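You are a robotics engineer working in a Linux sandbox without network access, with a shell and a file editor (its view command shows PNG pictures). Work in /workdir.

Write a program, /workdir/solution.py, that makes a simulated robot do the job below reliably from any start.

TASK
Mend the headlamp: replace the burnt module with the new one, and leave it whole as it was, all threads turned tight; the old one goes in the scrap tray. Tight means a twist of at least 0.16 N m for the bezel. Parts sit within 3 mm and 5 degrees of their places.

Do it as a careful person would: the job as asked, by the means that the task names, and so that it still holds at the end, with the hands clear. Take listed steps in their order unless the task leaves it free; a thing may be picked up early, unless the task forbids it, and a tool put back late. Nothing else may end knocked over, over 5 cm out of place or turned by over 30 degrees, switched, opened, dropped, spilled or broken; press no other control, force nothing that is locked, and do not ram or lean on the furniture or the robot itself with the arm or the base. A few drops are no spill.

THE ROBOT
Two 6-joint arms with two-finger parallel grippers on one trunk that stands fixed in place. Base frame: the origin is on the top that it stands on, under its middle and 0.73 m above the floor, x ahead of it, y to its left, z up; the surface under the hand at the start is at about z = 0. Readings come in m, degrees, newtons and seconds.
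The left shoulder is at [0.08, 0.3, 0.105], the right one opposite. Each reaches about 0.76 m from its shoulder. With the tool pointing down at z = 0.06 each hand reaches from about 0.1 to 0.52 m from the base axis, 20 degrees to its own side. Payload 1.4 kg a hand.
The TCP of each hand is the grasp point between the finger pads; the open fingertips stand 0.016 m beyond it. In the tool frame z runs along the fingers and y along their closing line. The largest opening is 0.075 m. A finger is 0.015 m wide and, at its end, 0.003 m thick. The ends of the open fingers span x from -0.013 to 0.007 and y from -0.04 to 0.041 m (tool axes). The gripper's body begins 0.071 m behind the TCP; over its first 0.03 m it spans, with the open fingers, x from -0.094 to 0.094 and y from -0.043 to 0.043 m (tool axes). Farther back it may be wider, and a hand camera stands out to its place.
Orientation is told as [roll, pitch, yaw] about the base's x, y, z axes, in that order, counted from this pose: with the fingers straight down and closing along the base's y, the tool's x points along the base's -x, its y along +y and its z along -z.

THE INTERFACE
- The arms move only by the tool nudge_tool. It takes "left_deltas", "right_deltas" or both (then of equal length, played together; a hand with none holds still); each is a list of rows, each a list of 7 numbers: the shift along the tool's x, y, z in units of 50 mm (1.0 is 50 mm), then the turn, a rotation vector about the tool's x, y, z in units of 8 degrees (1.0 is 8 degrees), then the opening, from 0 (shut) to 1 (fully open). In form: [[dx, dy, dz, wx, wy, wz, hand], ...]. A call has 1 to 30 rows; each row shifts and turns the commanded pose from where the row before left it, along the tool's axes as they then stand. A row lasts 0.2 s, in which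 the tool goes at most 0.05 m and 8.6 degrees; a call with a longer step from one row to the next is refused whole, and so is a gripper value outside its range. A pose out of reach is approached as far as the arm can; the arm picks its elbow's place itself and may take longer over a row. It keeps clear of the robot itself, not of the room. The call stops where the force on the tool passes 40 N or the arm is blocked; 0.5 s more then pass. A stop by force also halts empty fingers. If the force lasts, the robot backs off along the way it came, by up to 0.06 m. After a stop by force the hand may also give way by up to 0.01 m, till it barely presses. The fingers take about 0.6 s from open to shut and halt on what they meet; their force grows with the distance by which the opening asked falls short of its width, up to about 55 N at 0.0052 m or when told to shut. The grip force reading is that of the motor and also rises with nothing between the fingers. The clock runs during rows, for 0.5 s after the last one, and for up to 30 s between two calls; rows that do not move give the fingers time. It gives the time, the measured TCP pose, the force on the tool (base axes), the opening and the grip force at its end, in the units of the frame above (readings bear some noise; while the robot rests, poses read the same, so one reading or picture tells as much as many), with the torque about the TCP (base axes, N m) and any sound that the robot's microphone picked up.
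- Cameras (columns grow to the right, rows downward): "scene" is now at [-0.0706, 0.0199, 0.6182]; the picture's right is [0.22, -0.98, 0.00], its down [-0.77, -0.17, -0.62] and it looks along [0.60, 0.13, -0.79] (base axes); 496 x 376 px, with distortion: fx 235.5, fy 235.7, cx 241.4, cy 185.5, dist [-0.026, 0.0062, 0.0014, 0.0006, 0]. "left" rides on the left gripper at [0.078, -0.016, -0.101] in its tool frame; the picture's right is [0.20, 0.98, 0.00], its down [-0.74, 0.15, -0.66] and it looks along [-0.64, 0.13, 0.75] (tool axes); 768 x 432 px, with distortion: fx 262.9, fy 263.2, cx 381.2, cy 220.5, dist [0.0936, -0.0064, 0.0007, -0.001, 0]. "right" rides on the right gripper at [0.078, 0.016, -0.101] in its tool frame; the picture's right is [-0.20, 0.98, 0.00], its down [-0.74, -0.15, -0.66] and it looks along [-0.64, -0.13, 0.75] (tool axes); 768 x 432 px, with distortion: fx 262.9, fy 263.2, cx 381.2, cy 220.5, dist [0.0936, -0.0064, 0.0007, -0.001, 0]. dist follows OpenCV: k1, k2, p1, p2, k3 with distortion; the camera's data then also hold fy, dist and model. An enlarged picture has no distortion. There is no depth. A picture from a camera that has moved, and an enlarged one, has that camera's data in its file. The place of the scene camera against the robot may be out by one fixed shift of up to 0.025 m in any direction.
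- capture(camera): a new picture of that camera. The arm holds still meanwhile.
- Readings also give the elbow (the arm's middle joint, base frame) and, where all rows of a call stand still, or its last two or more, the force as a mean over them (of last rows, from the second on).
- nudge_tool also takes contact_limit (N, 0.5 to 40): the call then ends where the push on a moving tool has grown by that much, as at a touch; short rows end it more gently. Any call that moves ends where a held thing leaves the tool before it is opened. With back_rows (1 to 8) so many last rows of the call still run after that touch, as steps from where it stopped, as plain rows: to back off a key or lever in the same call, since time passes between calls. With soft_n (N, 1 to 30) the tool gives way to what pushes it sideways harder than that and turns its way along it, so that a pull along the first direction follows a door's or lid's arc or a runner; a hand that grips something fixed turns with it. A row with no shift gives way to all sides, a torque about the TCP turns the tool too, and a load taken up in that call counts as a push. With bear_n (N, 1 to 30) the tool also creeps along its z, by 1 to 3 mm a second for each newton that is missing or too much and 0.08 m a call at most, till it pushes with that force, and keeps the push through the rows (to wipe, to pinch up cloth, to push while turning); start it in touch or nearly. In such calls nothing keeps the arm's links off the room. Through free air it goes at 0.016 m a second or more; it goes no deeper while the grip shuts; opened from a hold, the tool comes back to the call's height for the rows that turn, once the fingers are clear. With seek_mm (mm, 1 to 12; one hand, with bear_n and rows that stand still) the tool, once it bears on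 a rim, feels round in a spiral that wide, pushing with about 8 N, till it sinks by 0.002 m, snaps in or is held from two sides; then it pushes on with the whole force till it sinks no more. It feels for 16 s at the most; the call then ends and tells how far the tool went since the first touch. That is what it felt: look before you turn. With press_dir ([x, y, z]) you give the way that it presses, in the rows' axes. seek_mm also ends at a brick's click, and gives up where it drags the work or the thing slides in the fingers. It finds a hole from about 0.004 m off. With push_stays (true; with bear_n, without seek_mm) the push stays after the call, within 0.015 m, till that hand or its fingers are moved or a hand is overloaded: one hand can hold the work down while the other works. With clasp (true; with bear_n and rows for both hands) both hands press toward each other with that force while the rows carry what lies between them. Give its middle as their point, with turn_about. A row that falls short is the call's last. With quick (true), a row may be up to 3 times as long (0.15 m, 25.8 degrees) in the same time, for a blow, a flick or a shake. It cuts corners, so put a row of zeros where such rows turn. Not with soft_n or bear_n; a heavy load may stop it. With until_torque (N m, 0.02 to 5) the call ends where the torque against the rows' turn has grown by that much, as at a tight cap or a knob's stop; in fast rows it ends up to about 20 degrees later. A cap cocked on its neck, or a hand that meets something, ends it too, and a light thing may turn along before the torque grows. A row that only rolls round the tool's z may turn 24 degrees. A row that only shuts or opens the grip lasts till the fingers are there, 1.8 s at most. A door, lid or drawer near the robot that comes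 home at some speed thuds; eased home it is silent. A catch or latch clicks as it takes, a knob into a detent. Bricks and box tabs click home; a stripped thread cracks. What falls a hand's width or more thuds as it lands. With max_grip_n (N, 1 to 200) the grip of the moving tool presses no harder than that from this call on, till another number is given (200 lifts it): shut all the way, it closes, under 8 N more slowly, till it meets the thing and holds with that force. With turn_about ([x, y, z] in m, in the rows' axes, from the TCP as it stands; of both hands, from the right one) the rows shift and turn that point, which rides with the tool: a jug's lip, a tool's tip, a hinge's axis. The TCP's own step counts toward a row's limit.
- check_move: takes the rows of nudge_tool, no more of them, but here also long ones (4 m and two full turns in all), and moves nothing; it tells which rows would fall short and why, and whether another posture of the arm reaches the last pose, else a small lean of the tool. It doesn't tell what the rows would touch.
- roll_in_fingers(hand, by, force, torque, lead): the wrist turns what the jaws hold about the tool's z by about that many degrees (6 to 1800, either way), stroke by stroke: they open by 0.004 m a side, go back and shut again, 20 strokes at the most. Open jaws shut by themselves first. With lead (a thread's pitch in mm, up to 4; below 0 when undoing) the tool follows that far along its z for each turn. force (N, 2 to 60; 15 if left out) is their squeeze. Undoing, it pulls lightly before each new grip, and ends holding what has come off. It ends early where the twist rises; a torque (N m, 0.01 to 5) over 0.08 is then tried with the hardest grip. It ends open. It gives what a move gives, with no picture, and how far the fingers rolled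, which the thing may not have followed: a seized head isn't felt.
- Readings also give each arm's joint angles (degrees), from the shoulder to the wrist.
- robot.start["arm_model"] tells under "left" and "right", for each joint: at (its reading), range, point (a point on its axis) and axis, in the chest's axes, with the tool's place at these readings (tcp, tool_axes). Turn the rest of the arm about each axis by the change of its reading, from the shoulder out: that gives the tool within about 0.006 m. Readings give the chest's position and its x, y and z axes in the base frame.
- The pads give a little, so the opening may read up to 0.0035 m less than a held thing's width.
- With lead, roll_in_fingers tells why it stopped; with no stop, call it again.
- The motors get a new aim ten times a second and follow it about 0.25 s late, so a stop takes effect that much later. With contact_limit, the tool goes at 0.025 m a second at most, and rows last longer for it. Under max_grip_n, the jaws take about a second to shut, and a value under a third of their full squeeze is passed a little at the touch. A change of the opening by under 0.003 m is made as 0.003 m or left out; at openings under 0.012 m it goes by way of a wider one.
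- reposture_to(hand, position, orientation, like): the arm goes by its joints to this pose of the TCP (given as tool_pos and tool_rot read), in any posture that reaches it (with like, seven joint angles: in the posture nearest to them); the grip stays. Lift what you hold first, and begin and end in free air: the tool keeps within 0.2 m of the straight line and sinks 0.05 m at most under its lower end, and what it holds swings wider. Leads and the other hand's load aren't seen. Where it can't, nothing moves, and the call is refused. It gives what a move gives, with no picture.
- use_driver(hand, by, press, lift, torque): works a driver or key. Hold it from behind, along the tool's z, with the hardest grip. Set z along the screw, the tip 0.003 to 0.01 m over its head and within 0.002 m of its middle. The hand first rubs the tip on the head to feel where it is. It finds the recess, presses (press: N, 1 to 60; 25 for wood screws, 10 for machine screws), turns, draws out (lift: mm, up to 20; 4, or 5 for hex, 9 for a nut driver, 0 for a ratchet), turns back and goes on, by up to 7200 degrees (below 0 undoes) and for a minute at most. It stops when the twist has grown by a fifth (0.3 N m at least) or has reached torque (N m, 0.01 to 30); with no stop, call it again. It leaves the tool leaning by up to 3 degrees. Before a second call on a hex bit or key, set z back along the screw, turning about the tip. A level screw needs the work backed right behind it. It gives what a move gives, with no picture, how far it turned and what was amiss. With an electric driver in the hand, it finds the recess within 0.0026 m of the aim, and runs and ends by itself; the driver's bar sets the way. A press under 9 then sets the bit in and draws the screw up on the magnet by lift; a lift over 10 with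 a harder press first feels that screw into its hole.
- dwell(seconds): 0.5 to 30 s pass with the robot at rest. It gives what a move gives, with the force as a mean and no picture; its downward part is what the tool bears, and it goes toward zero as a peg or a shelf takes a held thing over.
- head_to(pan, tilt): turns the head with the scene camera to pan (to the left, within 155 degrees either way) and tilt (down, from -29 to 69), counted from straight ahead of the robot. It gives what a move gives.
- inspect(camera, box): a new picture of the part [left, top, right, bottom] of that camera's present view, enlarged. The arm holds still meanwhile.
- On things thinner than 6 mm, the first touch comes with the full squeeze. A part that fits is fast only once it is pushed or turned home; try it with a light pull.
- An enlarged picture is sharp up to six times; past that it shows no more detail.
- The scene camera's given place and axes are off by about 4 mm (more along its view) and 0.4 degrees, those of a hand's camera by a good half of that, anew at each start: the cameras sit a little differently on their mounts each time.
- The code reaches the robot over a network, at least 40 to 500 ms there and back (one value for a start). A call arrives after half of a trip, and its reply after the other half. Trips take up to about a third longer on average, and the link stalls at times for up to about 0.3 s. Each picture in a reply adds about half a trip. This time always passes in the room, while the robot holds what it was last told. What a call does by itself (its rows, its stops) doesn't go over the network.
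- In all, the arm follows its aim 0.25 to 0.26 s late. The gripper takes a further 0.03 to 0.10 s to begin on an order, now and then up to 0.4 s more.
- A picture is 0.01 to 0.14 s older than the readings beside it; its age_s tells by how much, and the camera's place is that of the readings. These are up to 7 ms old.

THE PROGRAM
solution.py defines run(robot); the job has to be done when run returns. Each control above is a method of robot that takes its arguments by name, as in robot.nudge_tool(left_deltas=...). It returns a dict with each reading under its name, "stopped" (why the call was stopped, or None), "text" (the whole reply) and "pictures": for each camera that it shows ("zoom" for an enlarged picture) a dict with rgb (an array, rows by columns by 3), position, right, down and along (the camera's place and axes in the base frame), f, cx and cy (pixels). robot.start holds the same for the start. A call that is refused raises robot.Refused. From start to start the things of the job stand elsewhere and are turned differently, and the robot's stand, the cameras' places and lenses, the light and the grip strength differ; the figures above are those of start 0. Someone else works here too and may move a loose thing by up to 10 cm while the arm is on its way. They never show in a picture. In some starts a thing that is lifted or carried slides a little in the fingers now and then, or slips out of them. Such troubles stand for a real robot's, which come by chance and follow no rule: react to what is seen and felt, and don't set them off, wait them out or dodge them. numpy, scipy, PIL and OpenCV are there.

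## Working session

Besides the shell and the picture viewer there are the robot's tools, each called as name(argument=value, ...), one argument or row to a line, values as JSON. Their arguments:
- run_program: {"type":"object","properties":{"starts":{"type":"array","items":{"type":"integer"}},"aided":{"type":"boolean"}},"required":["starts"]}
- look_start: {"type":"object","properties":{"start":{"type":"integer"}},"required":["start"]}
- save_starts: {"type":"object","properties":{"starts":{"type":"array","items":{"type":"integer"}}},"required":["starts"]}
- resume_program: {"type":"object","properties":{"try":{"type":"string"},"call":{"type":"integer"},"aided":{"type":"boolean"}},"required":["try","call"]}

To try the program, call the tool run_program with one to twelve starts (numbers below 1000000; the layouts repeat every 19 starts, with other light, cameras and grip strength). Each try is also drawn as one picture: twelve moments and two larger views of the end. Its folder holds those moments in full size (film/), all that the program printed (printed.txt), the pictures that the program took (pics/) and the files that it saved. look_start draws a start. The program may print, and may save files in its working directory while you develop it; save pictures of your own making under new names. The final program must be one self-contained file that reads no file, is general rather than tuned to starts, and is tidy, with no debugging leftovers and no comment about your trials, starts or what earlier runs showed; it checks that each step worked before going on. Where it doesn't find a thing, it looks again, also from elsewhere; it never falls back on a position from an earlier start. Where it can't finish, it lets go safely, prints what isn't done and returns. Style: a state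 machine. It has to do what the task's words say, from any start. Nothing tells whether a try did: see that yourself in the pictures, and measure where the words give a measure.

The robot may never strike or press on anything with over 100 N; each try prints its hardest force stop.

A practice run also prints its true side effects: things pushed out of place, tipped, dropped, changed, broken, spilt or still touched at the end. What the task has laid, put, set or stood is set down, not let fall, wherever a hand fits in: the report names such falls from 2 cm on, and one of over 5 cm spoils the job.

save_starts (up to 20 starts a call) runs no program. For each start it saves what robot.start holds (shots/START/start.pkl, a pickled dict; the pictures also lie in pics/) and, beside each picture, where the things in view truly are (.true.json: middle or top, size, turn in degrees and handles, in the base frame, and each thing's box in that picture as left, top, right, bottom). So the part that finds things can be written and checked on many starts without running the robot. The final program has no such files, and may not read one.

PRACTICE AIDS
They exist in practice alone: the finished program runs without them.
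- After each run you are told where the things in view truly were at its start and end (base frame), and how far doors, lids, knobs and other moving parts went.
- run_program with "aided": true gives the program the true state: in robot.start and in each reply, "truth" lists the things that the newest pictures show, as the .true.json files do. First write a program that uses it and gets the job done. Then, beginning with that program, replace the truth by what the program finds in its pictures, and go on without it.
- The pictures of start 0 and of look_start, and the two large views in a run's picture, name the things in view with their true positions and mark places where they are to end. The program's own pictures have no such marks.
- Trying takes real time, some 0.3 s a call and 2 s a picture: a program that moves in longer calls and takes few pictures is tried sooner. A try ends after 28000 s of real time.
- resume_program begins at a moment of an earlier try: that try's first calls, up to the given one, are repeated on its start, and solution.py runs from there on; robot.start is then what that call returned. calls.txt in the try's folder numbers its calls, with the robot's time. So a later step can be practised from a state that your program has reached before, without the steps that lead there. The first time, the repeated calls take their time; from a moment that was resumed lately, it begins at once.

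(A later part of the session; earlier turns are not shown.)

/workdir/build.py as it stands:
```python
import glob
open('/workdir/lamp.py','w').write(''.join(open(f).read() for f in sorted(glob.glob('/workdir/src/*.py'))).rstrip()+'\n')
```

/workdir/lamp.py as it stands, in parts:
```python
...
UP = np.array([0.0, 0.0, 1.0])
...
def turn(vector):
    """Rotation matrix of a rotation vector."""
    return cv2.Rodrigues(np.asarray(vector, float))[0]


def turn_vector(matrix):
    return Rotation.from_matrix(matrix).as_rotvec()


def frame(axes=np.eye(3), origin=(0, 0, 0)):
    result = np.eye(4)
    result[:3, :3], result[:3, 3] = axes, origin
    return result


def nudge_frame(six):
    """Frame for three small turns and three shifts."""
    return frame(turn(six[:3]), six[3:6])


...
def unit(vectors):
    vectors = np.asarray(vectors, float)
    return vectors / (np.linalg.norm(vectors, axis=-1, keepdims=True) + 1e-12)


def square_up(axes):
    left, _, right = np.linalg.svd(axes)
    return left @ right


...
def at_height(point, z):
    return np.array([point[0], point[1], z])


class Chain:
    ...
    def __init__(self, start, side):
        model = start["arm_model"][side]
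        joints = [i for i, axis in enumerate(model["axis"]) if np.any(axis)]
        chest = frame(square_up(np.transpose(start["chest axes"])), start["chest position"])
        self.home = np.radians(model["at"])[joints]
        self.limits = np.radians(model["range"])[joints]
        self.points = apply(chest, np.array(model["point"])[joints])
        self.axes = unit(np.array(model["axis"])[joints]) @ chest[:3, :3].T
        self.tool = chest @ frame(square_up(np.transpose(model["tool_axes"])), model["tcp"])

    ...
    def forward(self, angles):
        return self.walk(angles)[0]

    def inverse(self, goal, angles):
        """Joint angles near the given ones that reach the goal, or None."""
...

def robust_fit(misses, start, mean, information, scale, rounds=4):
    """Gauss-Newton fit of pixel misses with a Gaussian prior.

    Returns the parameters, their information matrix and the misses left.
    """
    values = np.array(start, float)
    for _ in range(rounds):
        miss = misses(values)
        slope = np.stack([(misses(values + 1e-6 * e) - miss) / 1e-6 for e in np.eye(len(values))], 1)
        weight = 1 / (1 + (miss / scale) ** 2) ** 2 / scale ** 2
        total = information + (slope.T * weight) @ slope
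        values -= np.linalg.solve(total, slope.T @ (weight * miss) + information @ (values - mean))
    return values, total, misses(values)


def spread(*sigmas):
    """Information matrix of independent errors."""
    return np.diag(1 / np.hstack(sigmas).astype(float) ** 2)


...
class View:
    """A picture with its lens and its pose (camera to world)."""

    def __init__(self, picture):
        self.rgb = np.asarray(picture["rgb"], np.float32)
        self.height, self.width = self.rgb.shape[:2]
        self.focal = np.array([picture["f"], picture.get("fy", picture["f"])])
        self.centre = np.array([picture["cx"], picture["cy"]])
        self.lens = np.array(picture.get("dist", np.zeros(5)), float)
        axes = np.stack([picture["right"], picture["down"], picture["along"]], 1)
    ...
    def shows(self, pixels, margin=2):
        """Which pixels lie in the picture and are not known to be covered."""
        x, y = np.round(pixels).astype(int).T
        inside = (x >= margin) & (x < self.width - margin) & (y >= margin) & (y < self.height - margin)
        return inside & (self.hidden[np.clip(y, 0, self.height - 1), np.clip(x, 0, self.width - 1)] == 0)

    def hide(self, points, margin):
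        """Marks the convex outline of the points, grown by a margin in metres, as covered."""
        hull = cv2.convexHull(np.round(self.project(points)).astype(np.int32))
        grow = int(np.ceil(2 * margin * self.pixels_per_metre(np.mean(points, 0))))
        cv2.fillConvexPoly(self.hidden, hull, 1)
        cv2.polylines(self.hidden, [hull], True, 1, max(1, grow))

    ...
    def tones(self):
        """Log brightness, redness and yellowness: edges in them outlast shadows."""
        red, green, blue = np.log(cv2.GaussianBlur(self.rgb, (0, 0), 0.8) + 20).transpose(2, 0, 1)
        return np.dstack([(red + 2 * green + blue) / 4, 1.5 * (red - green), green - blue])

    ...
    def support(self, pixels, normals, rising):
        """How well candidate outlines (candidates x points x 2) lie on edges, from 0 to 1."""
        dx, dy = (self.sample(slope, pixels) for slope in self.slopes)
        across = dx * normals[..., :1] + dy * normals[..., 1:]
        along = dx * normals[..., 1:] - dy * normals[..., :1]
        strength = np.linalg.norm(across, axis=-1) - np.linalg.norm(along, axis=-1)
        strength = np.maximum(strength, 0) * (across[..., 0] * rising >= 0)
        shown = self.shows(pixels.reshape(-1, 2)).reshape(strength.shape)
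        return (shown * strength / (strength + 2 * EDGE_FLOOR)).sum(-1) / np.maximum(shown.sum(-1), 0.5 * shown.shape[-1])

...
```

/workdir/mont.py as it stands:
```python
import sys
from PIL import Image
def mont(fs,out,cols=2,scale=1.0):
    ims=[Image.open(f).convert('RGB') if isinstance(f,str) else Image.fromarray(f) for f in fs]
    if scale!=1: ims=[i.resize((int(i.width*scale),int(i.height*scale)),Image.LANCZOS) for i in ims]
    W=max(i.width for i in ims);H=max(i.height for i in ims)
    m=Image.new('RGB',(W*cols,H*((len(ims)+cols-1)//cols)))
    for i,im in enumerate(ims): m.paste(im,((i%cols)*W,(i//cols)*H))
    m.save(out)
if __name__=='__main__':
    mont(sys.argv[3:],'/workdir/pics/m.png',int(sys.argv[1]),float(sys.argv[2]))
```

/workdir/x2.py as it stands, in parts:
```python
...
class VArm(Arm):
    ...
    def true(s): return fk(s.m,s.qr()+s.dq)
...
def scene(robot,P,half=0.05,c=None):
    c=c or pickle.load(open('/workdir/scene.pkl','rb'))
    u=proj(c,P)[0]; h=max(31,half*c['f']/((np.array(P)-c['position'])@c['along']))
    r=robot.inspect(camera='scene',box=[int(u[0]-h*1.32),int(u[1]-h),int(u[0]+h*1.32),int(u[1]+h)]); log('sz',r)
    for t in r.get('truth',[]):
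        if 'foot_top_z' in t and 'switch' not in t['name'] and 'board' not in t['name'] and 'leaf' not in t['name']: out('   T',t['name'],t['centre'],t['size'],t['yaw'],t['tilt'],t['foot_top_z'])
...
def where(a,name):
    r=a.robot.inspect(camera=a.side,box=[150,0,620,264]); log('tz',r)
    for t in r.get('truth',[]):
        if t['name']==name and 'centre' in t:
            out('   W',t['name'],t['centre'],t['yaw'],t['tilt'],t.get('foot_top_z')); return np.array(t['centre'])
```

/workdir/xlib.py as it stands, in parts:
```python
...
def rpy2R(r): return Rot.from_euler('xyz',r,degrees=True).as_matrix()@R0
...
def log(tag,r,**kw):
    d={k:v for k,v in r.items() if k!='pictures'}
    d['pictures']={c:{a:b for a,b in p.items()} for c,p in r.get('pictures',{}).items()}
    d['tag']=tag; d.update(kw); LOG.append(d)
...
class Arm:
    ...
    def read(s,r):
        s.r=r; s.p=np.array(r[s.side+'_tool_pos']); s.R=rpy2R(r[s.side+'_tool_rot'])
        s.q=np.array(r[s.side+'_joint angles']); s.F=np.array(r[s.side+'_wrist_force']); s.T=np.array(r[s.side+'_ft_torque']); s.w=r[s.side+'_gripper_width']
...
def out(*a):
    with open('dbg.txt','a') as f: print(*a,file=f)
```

View /workdir/pics/m.png

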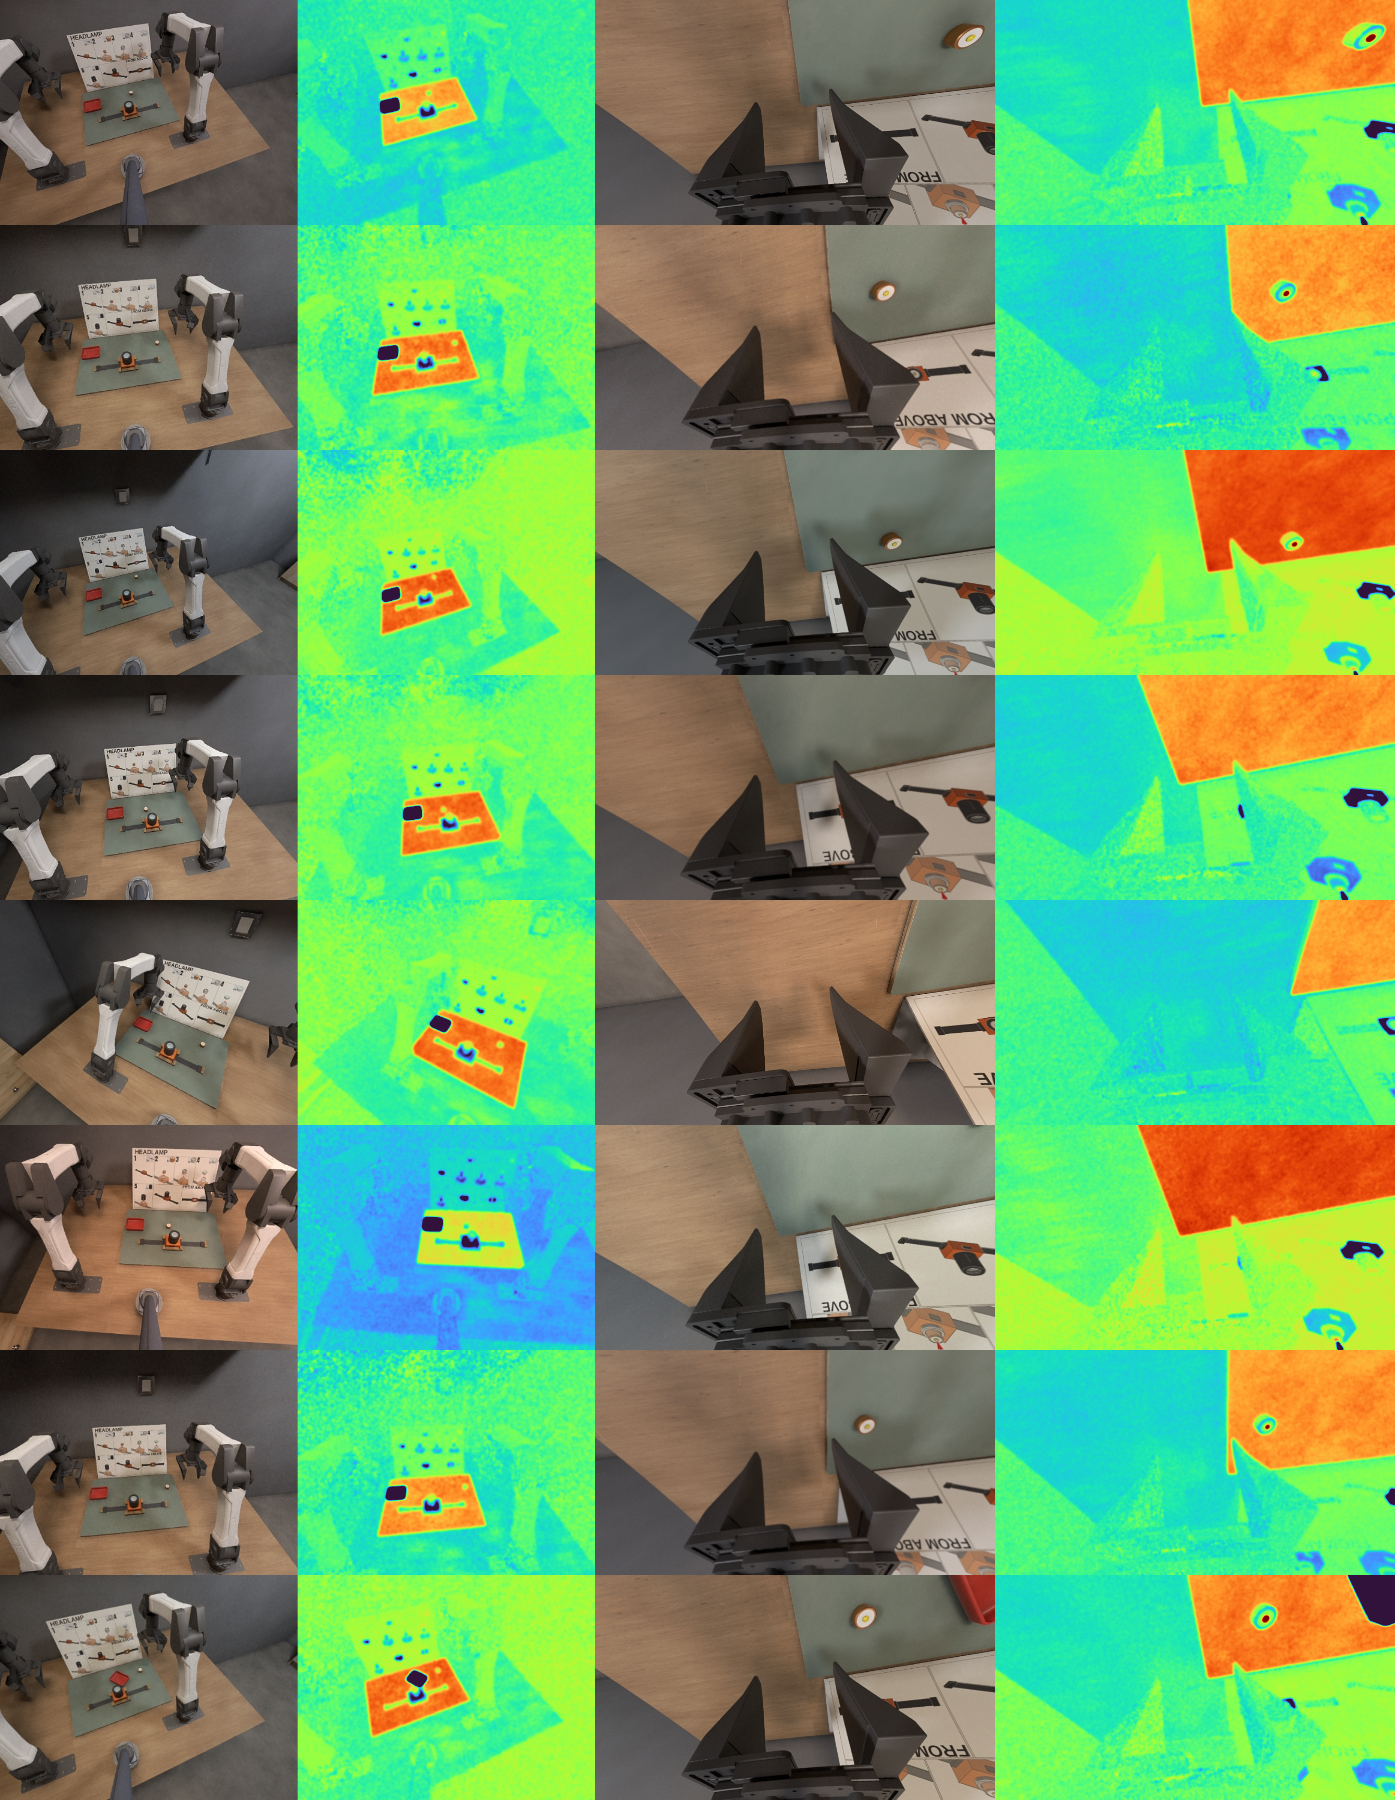

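```bash
cd /workdir && python3 - <<'EOF'
s=open('src/10_geometry.py').read()
a=s.index('def robust_fit'); b=s.index('def spread')
s=s[:a]+'''def robust_fit(misses, start, mean, information, scale, rounds=3):
    """Gauss-Newton fit of pixel misses with a Gaussian prior; misses far over scale count little.

    Returns the parameters, their information matrix and the misses left.
    """
    values = np.array(start, float)
    for _ in range(rounds):
        miss = misses(values)
        slope = np.stack([(misses(values + 1e-6 * e) - miss) / 1e-6 for e in np.eye(len(values))], 1)
        weight = 1 / (2 * scale * (1 + (miss / scale) ** 2)) ** 2
        total = information + (slope.T * weight) @ slope
        values -= np.linalg.solve(total, slope.T @ (weight * miss) + information @ (values - mean))
    return values, total, misses(values)


def grid(*ranges):
    """All points of a grid, given (half width, step) for each axis."""
    axes = [np.arange(-half, half + step / 2, step) for half, step in ranges]
    return np.stack(np.meshgrid(*axes), -1).reshape(-1, len(ranges))


'''+s[b:]
open('src/10_geometry.py','w').write(s)
EOF
cat > src/00_head.py <<'EOF'
from functools import cached_property

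import cv2
import numpy as np
from scipy.spatial.transform import Rotation

EDGE_FLOOR = 0.035
BOARD_HALF = np.array([0.16, 0.24])
BOARD_TOP = 0.012
OPEN_WIDTH = 0.075

# Outlines of the right hand's fingers as its camera sees them, in tool axes with the jaws shut:
# inner root, inner knee, both corners of the tip, outer knee, shoulder. The left hand is the mirror image.
FINGERS = 1e-3 * np.array([
    [[-28.59, 1.65, -22.35], [-0.98, 3.23, 7.0], [5.53, 1.23, 11.63],
     [8.13, -0.83, 12.81], [7.78, -5.96, -14.21], [5.63, -22.85, -47.76]],
    [[-42.54, 0.95, -37.97], [-5.23, -1.75, 0.31], [6.96, -1.06, 10.66],
     [7.78, 1.64, 12.92], [8.34, 6.42, -15.46], [8.45, 23.71, -57.22]]])


EOF
cat > src/20_view.py <<'EOF'
# ---------------------------------------------------------------- pictures

class View:
    """A picture with its lens and its pose (camera to world)."""

    def __init__(self, picture):
        self.rgb = np.asarray(picture["rgb"], np.float32)
        self.height, self.width = self.rgb.shape[:2]
        self.focal = np.array([picture["f"], picture.get("fy", picture["f"])])
        self.centre = np.array([picture["cx"], picture["cy"]])
        self.lens = np.array(picture.get("dist", np.zeros(5)), float)
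        axes = np.stack([picture["right"], picture["down"], picture["along"]], 1)
        self.told = frame(square_up(axes), picture["position"])
        self.pose = self.told
        self.hidden = np.zeros((self.height, self.width), np.uint8)

    def local(self, points, pose=None):
        pose = self.pose if pose is None else pose
        return (np.asarray(points) - pose[:3, 3]) @ pose[:3, :3]

    def project(self, points, pose=None):
        local = self.local(points, pose)
        flat = np.clip(local[..., :2] / np.maximum(local[..., 2:], 1e-3), -2.5, 2.5)
        x, y = flat[..., 0], flat[..., 1]
        k1, k2, p1, p2, k3 = self.lens
        r2 = np.minimum(x * x + y * y, 6.0)
        gain = 1 + r2 * (k1 + r2 * (k2 + r2 * k3))
        bent = np.stack([x * gain + 2 * p1 * x * y + p2 * (r2 + 2 * x * x),
                         y * gain + 2 * p2 * x * y + p1 * (r2 + 2 * y * y)], -1)
        return bent * self.focal + self.centre

    def rays(self, pixels):
        """Directions of pixels in the camera's own axes."""
        flat = (np.reshape(pixels, (-1, 1, 2)) - self.centre) / self.focal
        flat = cv2.undistortPointsIter(flat, np.eye(3), self.lens, None, None, (cv2.TERM_CRITERIA_COUNT, 20, 0))
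        return np.c_[flat[:, 0], np.ones(len(flat))]

    def on_plane(self, rays, z, pose=None):
        pose = self.pose if pose is None else pose
        rays = rays @ pose[:3, :3].T
        return pose[:3, 3] + rays * (z - pose[2, 3]) / np.minimum(rays[:, 2:], -1e-3)

    def pixels_per_metre(self, point):
        return self.focal[0] / max(self.local(point)[2], 0.02)

    def shows(self, pixels, margin=3):
        """Which pixels lie in the picture and are not known to be covered."""
        x, y = np.moveaxis(np.round(pixels).astype(int), -1, 0)
        inside = (x >= margin) & (x < self.width - margin) & (y >= margin) & (y < self.height - margin)
        return inside & (self.hidden[np.clip(y, 0, self.height - 1), np.clip(x, 0, self.width - 1)] == 0)

    def hide(self, points, margin):
        """Marks the convex outline of the points, grown by a margin in metres, as covered."""
        hull = cv2.convexHull(np.round(self.project(points)).astype(np.int32))
        grow = int(np.ceil(2 * margin * self.pixels_per_metre(np.mean(points, 0))))
        cv2.fillConvexPoly(self.hidden, hull, 1)
        cv2.polylines(self.hidden, [hull], True, 1, max(1, grow))

    @staticmethod
    def sample(image, pixels):
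        flat = np.asarray(pixels, np.float32).reshape(-1, pixels.shape[-2], 2)
        parts = [cv2.remap(image, flat[i:i + 30000], None, cv2.INTER_LINEAR, borderMode=cv2.BORDER_REPLICATE)
                 for i in range(0, len(flat), 30000)]
        return np.concatenate(parts).reshape(*pixels.shape[:-1], -1)

    @cached_property
    def tones(self):
        """Log brightness, redness and yellowness: edges in them outlast shadows."""
        red, green, blue = np.log(cv2.GaussianBlur(self.rgb, (0, 0), 0.8) + 20).transpose(2, 0, 1)
        return np.dstack([(red + 2 * green + blue) / 4, 1.5 * (red - green), green - blue])

    @cached_property
    def slopes(self):
        blurred = cv2.GaussianBlur(self.tones, (0, 0), 1.0)
        return [cv2.Sobel(blurred, cv2.CV_32F, dx, 1 - dx, scale=0.5) for dx in (1, 0)]

    @cached_property
    def board(self):
        """Mask of the green board."""
        green = cv2.GaussianBlur(self.tones[..., 2] - self.tones[..., 1], (0, 0), 1.5)
        mask = (green > np.percentile(green, 98) - 0.09).astype(np.uint8)
        _, labels, stats, _ = cv2.connectedComponentsWithStats(cv2.morphologyEx(mask, cv2.MORPH_OPEN, np.ones((3, 3))))
        large = stats[:, cv2.CC_STAT_AREA] > 0.002 * mask.size
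        large[0] = False
        return large[labels]

    @cached_property
    def rim(self):
        """Rays through the board's rim, and rays one pixel farther out."""
        mask = self.board.astype(np.uint8)
        contours = cv2.findContours(mask, cv2.RETR_EXTERNAL, cv2.CHAIN_APPROX_NONE)[0]
        if not contours:
            return np.zeros((2, 0, 3))
        pixels = np.vstack([contour[::3, 0] for contour in contours]).astype(float)
        flat = (self.rays(pixels)[:, :2] * self.focal).astype(np.float32)
        hull = cv2.convexHull(flat)
        outermost = np.array([cv2.pointPolygonTest(hull, point, True) < 3.5 for point in flat.tolist()])
        pixels = pixels[outermost & self.shows(pixels, 6)]
        if len(pixels) < 10:
            return np.zeros((2, 0, 3))
        soft = cv2.GaussianBlur(mask.astype(np.float32), (0, 0), 3)
        slope = np.dstack([cv2.Sobel(soft, cv2.CV_32F, dx, 1 - dx) for dx in (1, 0)])
        normals = -unit(self.sample(slope, pixels))
        green = cv2.GaussianBlur(self.rgb @ np.float32([-0.015, 0.025, -0.01]), (0, 0), 0.8)
        pixels, clear = self.edges(pixels, normals, 3, -1, green)
        return np.array([self.rays(pixels), self.rays(pixels + normals)])[:, clear]

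    def rim_misses(self, pose):
        """How many pixels each rim point lies outside the board as seen from the pose."""
        here, beyond = (np.max(np.abs(self.on_plane(rays, BOARD_TOP, pose)[:, :2]) - BOARD_HALF, 1)
                        for rays in self.rim)
        return here / np.maximum(np.abs(beyond - here), 0.7 * (pose[2, 3] - BOARD_TOP) / self.focal[0])

    def normals(self, points, ways, pose=None):
        """Pixels of outline points and the picture's normals there, from (tangent, outward) pairs in space."""
        pixels = self.project(points, pose)
        along = unit(self.project(points + 1e-4 * ways[..., 0, :], pose) - pixels)
        normals = along[..., ::-1] * [1, -1]
        side = np.sum((self.project(points + 1e-4 * ways[..., 1, :], pose) - pixels) * normals, -1, keepdims=True)
        return pixels, np.where(side < 0, -normals, normals)

    def support(self, pixels, normals, rising):
        """How well candidate outlines (candidates x points x 2) lie on edges, from 0 to 1."""
        dx, dy = (self.sample(slope, pixels) for slope in self.slopes)
        across = dx * normals[..., :1] + dy * normals[..., 1:]
        along = dx * normals[..., 1:] - dy * normals[..., :1]
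        strength = np.maximum(np.linalg.norm(across, axis=-1) - np.linalg.norm(along, axis=-1), 0)
        shown = self.shows(pixels)
        merit = shown * (across[..., 0] * rising >= 0) * strength / (strength + 2 * EDGE_FLOOR)
        return merit.sum(-1) / np.maximum(shown.sum(-1), 0.5 * shown.shape[-1])

    def edges(self, pixels, normals, reach, rising, image=None):
        """Finds the edge across each normal; rising is +1, -1 or 0 for an outside brighter, darker or either.

        Returns the edge pixels and which of them are clear.
        """
        image = self.tones if image is None else image
        steps = np.arange(-reach - 1.5, reach + 1.6, 0.5)
        lines = pixels[:, None] + normals[:, None] * steps[:, None]
        beside = normals[:, None, ::-1] * [1, -1]
        profile = sum(self.sample(image, lines + k * beside) for k in (-1.5, 0, 1.5)) / 3
        change = profile[:, 4:] - profile[:, :-4]
        strength = np.linalg.norm(change, axis=2)
        steps = steps[3:-3]
        before, here, after = strength[:, :-2], strength[:, 1:-1], strength[:, 2:]
        peak = (here >= before) & (here > after) & (change[:, 1:-1, 0] * np.reshape(rising, (-1, 1)) >= 0)
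        merit = peak * np.sqrt(here) * np.exp(-0.5 * (steps / (0.7 * reach)) ** 2)
        rows, best = np.arange(len(pixels)), merit.argmax(1)
        a, b, c = before[rows, best], here[rows, best], after[rows, best]
        offset = steps[best] + 0.25 * np.clip((a - c) / (a - 2 * b + c - 1e-9), -1, 1)
        clear = peak[rows, best] & (b > EDGE_FLOOR) & self.shows(pixels)
        return pixels + normals * offset[:, None], clear


EOF
cat > src/30_calib.py <<'EOF'
# ---------------------------------------------------------------- where the cameras and hands truly are

def settle_on_rim(view, pose_of, mean, information):
    """Fits the parameters behind a camera's pose to the board's rim; None if the rim does not bear it out."""
    if view.rim.shape[1] < 25:
        return None
    values = mean
    for scale in (40, 15, 5, 1.5, 0.5):
        values, total, miss = robust_fit(lambda x: view.rim_misses(pose_of(x)), values, mean, information, scale)
    if np.mean(np.abs(miss) < 1) < 0.5 or (values - mean) @ information @ (values - mean) > 60:
        return None
    return values, total


def find_board(view):
    """Places the scene camera in the world, whose frame is the board's; returns the base's pose or None."""
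    if view.rim.shape[1] < 25:
        return None
    rim = view.on_plane(view.rim[0], BOARD_TOP, view.told)[:, :2]
    middle, sides, angle = cv2.minAreaRect(rim.astype(np.float32))
    if np.abs(np.sort(sides) / BOARD_HALF / 2 - 1).max() > 0.2:
        return None
    yaw = np.radians((angle + (90 if sides[0] > sides[1] else 0) + 90) % 180 - 90)
    base = np.linalg.inv(frame(turn(yaw * UP), at_height(middle, 0)))
    fit = settle_on_rim(view, lambda x: base @ view.told @ nudge_frame(x), np.zeros(6), spread([0.02] * 3, [0.02] * 3))
    if fit is None:
        return None
    view.pose = base @ view.told @ nudge_frame(fit[0])
    return base


def finger_corners(side, width):
    corners = FINGERS + np.array([[[0, -width / 2, 0]], [[0, width / 2, 0]]])
    return corners * [1, 1 if side == "right" else -1, 1]


def find_mount(view, side, nominal):
    """The hand camera's pose in tool axes, from the outline of the open fingers; None if they are unclear."""
    points, ways = [], []
    for corners in finger_corners(side, OPEN_WIDTH):
        away = np.array([0, np.sign(corners[0, 1]), 0])
        for a, b, count, outward in zip(corners, corners[1:], (10, 3, 1, 6, 12), (-away, -away, [1, 0, 1], away, away)):
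            points += [a + (b - a) * (0.08 + 0.84 * (i + 0.5) / count) for i in range(count)]
            ways += [[unit(b - a), outward]] * count
    points, ways = np.array(points), np.array(ways)
    shifts = grid((0.005, 0.001), (0.005, 0.001), (0.009, 0.001))
    pixels = view.project(points - (shifts @ nominal[:3, :3].T)[:, None], nominal)
    support = view.support(pixels, view.normals(points, ways, nominal)[1], 1)
    values = np.r_[0, 0, 0, shifts[support.argmax()]]
    for reach in (3, 2):
        pixels, normals = view.normals(points, ways, nominal @ nudge_frame(values))
        found, clear = view.edges(pixels, normals, reach, 1)
        values, _, miss = robust_fit(
            lambda x: np.sum((view.project(points, nominal @ nudge_frame(x)) - found) * normals, 1)[clear],
            values, np.zeros(6), spread([0.003] * 3, 0.0015, 0.0015, 0.003), reach / 5)
    return nominal @ nudge_frame(values) if np.sum(np.abs(miss) < 0.6) > 0.6 * len(points) else None


class Calibration:
    """Maps an arm's read joint angles to its tool's true pose, learning from each sight of the board.

    Parameters: lasting joint offsets, the joints' play at the moment, and the base's pose.
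    """

    PLAY = np.radians([0.2, 0.12, 0.12, 0.12, 0.12, 0.15])
    DRIFT = np.radians(0.04)

    def __init__(self, chain, base):
        self.chain, self.base = chain, base
        self.values = np.zeros(18)
        self.covariance = np.linalg.inv(spread(np.radians([2, 2, 2, 3, 3, 3]), self.PLAY,
                                               0.002, 0.002, 0.015, 0.02, 0.02, 0.002))

    def tool(self, angles, values=None):
        values = self.values if values is None else values
        return self.base @ nudge_frame(values[12:]) @ self.chain.forward(angles + values[:6] + values[6:12])

    def angles(self, goal, seed):
        """Read joint angles that put the tool at the goal, or None."""
        offsets = self.values[:6] + self.values[6:12]
        found = self.chain.inverse(np.linalg.inv(self.base @ nudge_frame(self.values[12:])) @ goal, seed + offsets)
        return None if found is None else found - offsets

    def learn(self, view, angles, mount):
        mean, covariance = self.values.copy(), self.covariance.copy()
        mean[6:12] = covariance[6:12] = covariance[:, 6:12] = 0
        covariance += np.diag(np.r_[[self.DRIFT] * 6, self.PLAY, np.zeros(6)] ** 2)
        fit = settle_on_rim(view, lambda x: self.tool(angles, x) @ mount, mean, np.linalg.inv(covariance))
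        if fit is not None:
            self.values, self.covariance = fit[0], np.linalg.inv(fit[1])
        return fit is not None


EOF
python3 build.py; cat > t_cal.py <<'EOF'
from lamp import *
import pickle,glob,json,time
from xlib import rpy2R
from mont import mont
np.set_printoptions(suppress=True,linewidth=200,precision=2)
def truth(n): return {t['name']:t for t in json.load(open(glob.glob(f'shots/{n}/pics/*scene.true.json')[0])) if 'centre' in t} if isinstance(json.load(open(glob.glob(f'shots/{n}/pics/*scene.true.json')[0])),list) else None
def toolpose(r,side): return frame(rpy2R(r[side+'_tool_rot']),r[side+'_tool_pos'])
if __name__=='__main__':
  V,X=pickle.load(open('fingers.pkl','rb'))
  for n in [*range(19),*range(100,120)]:
    S=pickle.load(open(f'shots/{n}/start.pkl','rb')); t0=time.time()
    v=View(S['pictures']['scene']); B=find_board(v); T=truth(n)
    if B is None: print(n,'NO BOARD',v.rim.shape); continue
    c=np.linalg.inv(B); m=v.rim_misses(v.pose)
    cam=v.pose[:3,3]+[*T['headlamp board']['centre'][:2],0]-v.told[:3,3]
    o=[]
    for side in ('right','left'):
        h=View(S['pictures'][side]); nom=np.linalg.inv(toolpose(S,side))@h.told; M=find_mount(h,side,nom)
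        o.append(None if M is None else np.round(M[:3,3]*1000,1))
    print(n,(c[:2,3]-T['headlamp board']['centre'][:2])*1000,round(np.degrees(turn_vector(c[:3,:3])[2]),2),'cam',cam*1000,len(m),round(np.median(abs(m)),2),round(np.mean(abs(m)<1),2),o,round(time.time()-t0,2))
EOF
head -c 300 shots/3/pics/*scene.true.json; python3 t_cal.py
```

```text
{"time_s": 0.0, "things": [{"name": "new module", "centre": [0.386, -0.207, 0.023], "size": [0.024, 0.024, 0.021], "yaw": 118.0, "tilt": 0, "foot_top_z": [0.012, 0.033], "box": [218, 186, 226, 195]}, {"name": "lens", "centre": [0.27, -0.05, 0.08], "size": [0.035, 0.035, 0.016], "yaw": -90.0, "tilt":Traceback (most recent call last):
  File "/workdir/t_cal.py", line 15, in <module>
    cam=v.pose[:3,3]+[*T['headlamp board']['centre'][:2],0]-v.told[:3,3]
                       ~^^^^^^^^^^^^^^^^^^
TypeError: 'NoneType' object is not subscriptable
```

```bash
cd /workdir && python3 - <<'EOF'
s=open('t_cal.py').read()
a=s.index('def truth'); b=s.index('def toolpose')
s=s[:a]+"def truth(n): return {t['name']:t for c in ('right','left','scene') for t in json.load(open(glob.glob(f'/workdir/shots/{n}/pics/*{c}.true.json')[0]))['things'] if 'centre' in t}\n"+s[b:]
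open('t_cal.py','w').write(s)
EOF
python3 t_cal.py | sed 's/array//g'
```

```text
0 [-6.7  -7.65] -0.11 cam [ 7.06 14.24  9.9 ] 151 0.1 0.97 [([  79.6,   17.4, -101.5]), ([  77.8,  -16. , -102.3])] 0.11
1 [4.95 1.55] -0.21 cam [-1.87  3.17  4.41] 134 0.12 0.99 [([  81.4,   17.7, -104.8]), ([ 77. , -16.4, -99.9])] 0.09
2 [-4.67  6.97] 0.46 cam [-2.16 -2.33  7.03] 148 0.12 0.99 [([  78. ,   16.3, -101.2]), ([  77.8,  -15. , -102.1])] 0.08
3 [-17.24   4.23] 0.23 cam [11.73 -3.68  6.33] 177 0.16 0.98 [([  78.6,   16.4, -102. ]), ([ 76.3, -15.7, -98.6])] 0.08
4 [-13.36  -6.24] 0.21 cam [ 2.3   6.71 17.04] 162 0.08 0.99 [([  80. ,   17.5, -102.1]), ([ 75.9, -13.9, -98.1])] 0.09
5 [ 1.05 -7.09] -0.19 cam [-5.03  9.76 13.41] 125 0.14 1.0 [([  80.5,   16.8, -104.5]), ([ 74.4, -16. , -99.2])] 0.09
6 [-6.74 -2.59] -0.53 cam [-5.45  8.39 15.51] 145 0.21 0.99 [([  79. ,   16.5, -103.6]), ([ 77.3, -16.3, -99.3])] 0.09
7 [-8.86 -4.13] 0.22 cam [11.57  4.21  1.83] 164 0.14 1.0 [([  76.4,   19.1, -101.9]), ([  80.5,  -18.3, -102. ])] 0.09
8 [7.29 2.69] -0.24 cam [-12.06  -4.63  18.61] 151 0.12 0.99 [([  78.4,   15.4, -100.4]), ([  79.1,  -17.1, -102.4])] 0.09
9 [-9.83 -1.07] -0.08 cam [-0.01  3.45 13.64] 142 0.11 0.97 [([ 75.9,  14.5, -99.5]), ([  79.9,  -16.6, -101.5])] 0.09
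10 [-0.74 -9.16] -0.16 cam [ 3.36 10.92 13.5 ] 148 0.22 0.98 [([  79.7,   18.1, -107.5]), ([ 76.1, -13.3, -99.7])] 0.09
11 [-9.79 -1.81] 0.11 cam [8.17 1.49 3.71] 155 0.1 0.99 [([  77. ,   16.6, -102.6]), ([  80.8,  -14.7, -103.4])] 0.09
12 [-2.62  6.83] -0.14 cam [ 0.07 -7.36  8.72] 146 0.2 0.98 [([  78.1,   16.1, -103.8]), ([  82.1,  -17.9, -105.8])] 0.09
13 [-4.6  15.97] -0.24 cam [  4.58 -17.86   9.22] 155 0.1 0.96 [([  79.4,   16.6, -104.7]), ([  76.4,  -15.3, -100.2])] 0.09
14 [-0.22 -3.54] -0.09 cam [-5.37  5.6  11.15] 137 0.1 0.99 [([  76.2,   16.9, -100. ]), ([  79. ,  -18.2, -105.2])] 0.09
15 [-15.19   2.69] -0.3 cam [ 7.23 -4.69 18.07] 131 0.13 0.98 [([  77.7,   13.6, -101.4]), ([  79.6,  -15. , -100.5])] 0.09
16 [-19.31  -0.44] -0.01 cam [12.46  5.64  7.12] 137 0.1 0.98 [([ 73.1,  15.6, -99.7]), ([  79.6,  -16.1, -103.9])] 0.08
17 [-4.29 10.92] -0.45 cam [ 10.96 -12.57   7.68] 145 0.14 1.0 [([  77.5,   17.7, -104. ]), ([  81.6,  -16.7, -106. ])] 0.09
18 [ 7.64 -5.58] -0.21 cam [-8.24  3.76  5.93] 137 0.15 0.98 [([ 75.7,  16.3, -98.7]), ([  80.1,  -15.7, -100.3])] 0.09
100 [-12.55  -3.04] -0.05 cam [ 5.34  8.2  15.49] 155 0.13 0.99 [([  78.6,   16.3, -100.2]), ([  78.5,  -17.2, -101.9])] 0.09
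101 [ -4.38 -14.76] -0.23 cam [3.37 8.29 3.12] 151 0.1 0.97 [([  77.6,   17.3, -100.3]), ([  78.4,  -17.1, -100.4])] 0.09
102 [-2.86  3.43] -0.44 cam [-4.63 -2.83  8.28] 135 0.12 1.0 [([  78. ,   15.4, -104.7]), None] 0.09
103 [-11.96   3.03] 0.35 cam [ 4.68 -1.87 11.36] 148 0.14 0.98 [([  79.2,   16.2, -100.6]), ([  79.1,  -15.9, -103.4])] 0.09
104 [-7.6  -4.45] -0.18 cam [ 7.23  4.55 10.97] 156 0.17 0.97 [([  81. ,   16.2, -100.6]), ([ 75.5, -15.8, -98.2])] 0.09
105 [-7.58  2.27] -0.16 cam [ 8.75 -3.01  4.03] 120 0.12 0.98 [([  79.6,   16.8, -103.4]), ([  78. ,  -16.5, -101.9])] 0.09
106 [0.53 8.36] 0.03 cam [ -3.8  -10.67   9.29] 147 0.12 1.0 [([  78.7,   14.6, -103.2]), ([  77.3,  -15.6, -100.2])] 0.09
107 [2.39 6.36] 0.55 cam [-9.74 -3.09 13.2 ] 128 0.16 0.98 [([  79.1,   17.5, -104.7]), ([  78.7,  -15.2, -100.3])] 0.09
108 [ -5.79 -13.55] 0.15 cam [-3.67  8.95 15.46] 153 0.1 0.95 [([  76.3,   15.8, -102.1]), ([ 75.2, -12.4, -97.1])] 0.09
109 [ 3.35 -1.08] -0.52 cam [-7.64 -3.41 11.12] 139 0.19 0.99 [([  78.8,   15.3, -104.5]), ([ 76.3, -14.6, -99.8])] 0.09
110 [-13.77   6.38] -0.09 cam [ 9.52 -6.27 10.71] 150 0.19 0.99 [([  79. ,   16.1, -101. ]), ([  78.5,  -14.4, -102.4])] 0.09
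111 [-15.48   8.78] -0.11 cam [ 0.53 -4.84 12.72] 131 0.2 0.96 [([  73.5,   14. , -100.1]), ([  78.4,  -14.9, -101.9])] 0.09
112 [-17.15   5.64] 0.0 cam [11.13 -7.92 16.57] 126 0.11 0.99 [([  78.7,   16.8, -101.7]), None] 0.09
113 [-17.84   1.76] 0.06 cam [10.65  1.11 14.66] 164 0.18 0.98 [([  78.2,   15.5, -103.3]), ([ 77.6, -14.9, -99.6])] 0.09
114 [-21.53   5.57] 0.14 cam [15.36  2.49 13.9 ] 139 0.19 0.97 [([ 78. ,  16. , -99.9]), ([  79.2,  -16.8, -104.3])] 0.09
115 [0.13 1.63] 0.43 cam [-4.92  2.19  5.18] 164 0.08 0.98 [([  79.3,   19.6, -103.2]), ([  79.3,  -17.7, -100.7])] 0.09
116 [-11.74  13.32] 0.41 cam [  5.22 -12.08   9.44] 138 0.12 0.98 [([  80.8,   15.5, -103.1]), ([ 76.7, -16.4, -98.9])] 0.09
117 [-5.5   9.89] -0.16 cam [-2.84 -9.56 16.6 ] 150 0.15 0.99 [([ 77.2,  14.7, -99.8]), ([  79.6,  -18.2, -102.1])] 0.09
118 [ 6.01 -1.87] -0.13 cam [-10.38   1.42  13.3 ] 189 0.09 0.99 [([  77.4,   17.2, -101.9]), ([  78.4,  -16.7, -102.9])] 0.09
119 [3.01 1.23] -0.14 cam [-11.85  -0.68  16.27] 128 0.09 0.97 [([ 75.4,  17.9, -98.1]), ([  80.5,  -17.6, -105.1])] 0.09
```

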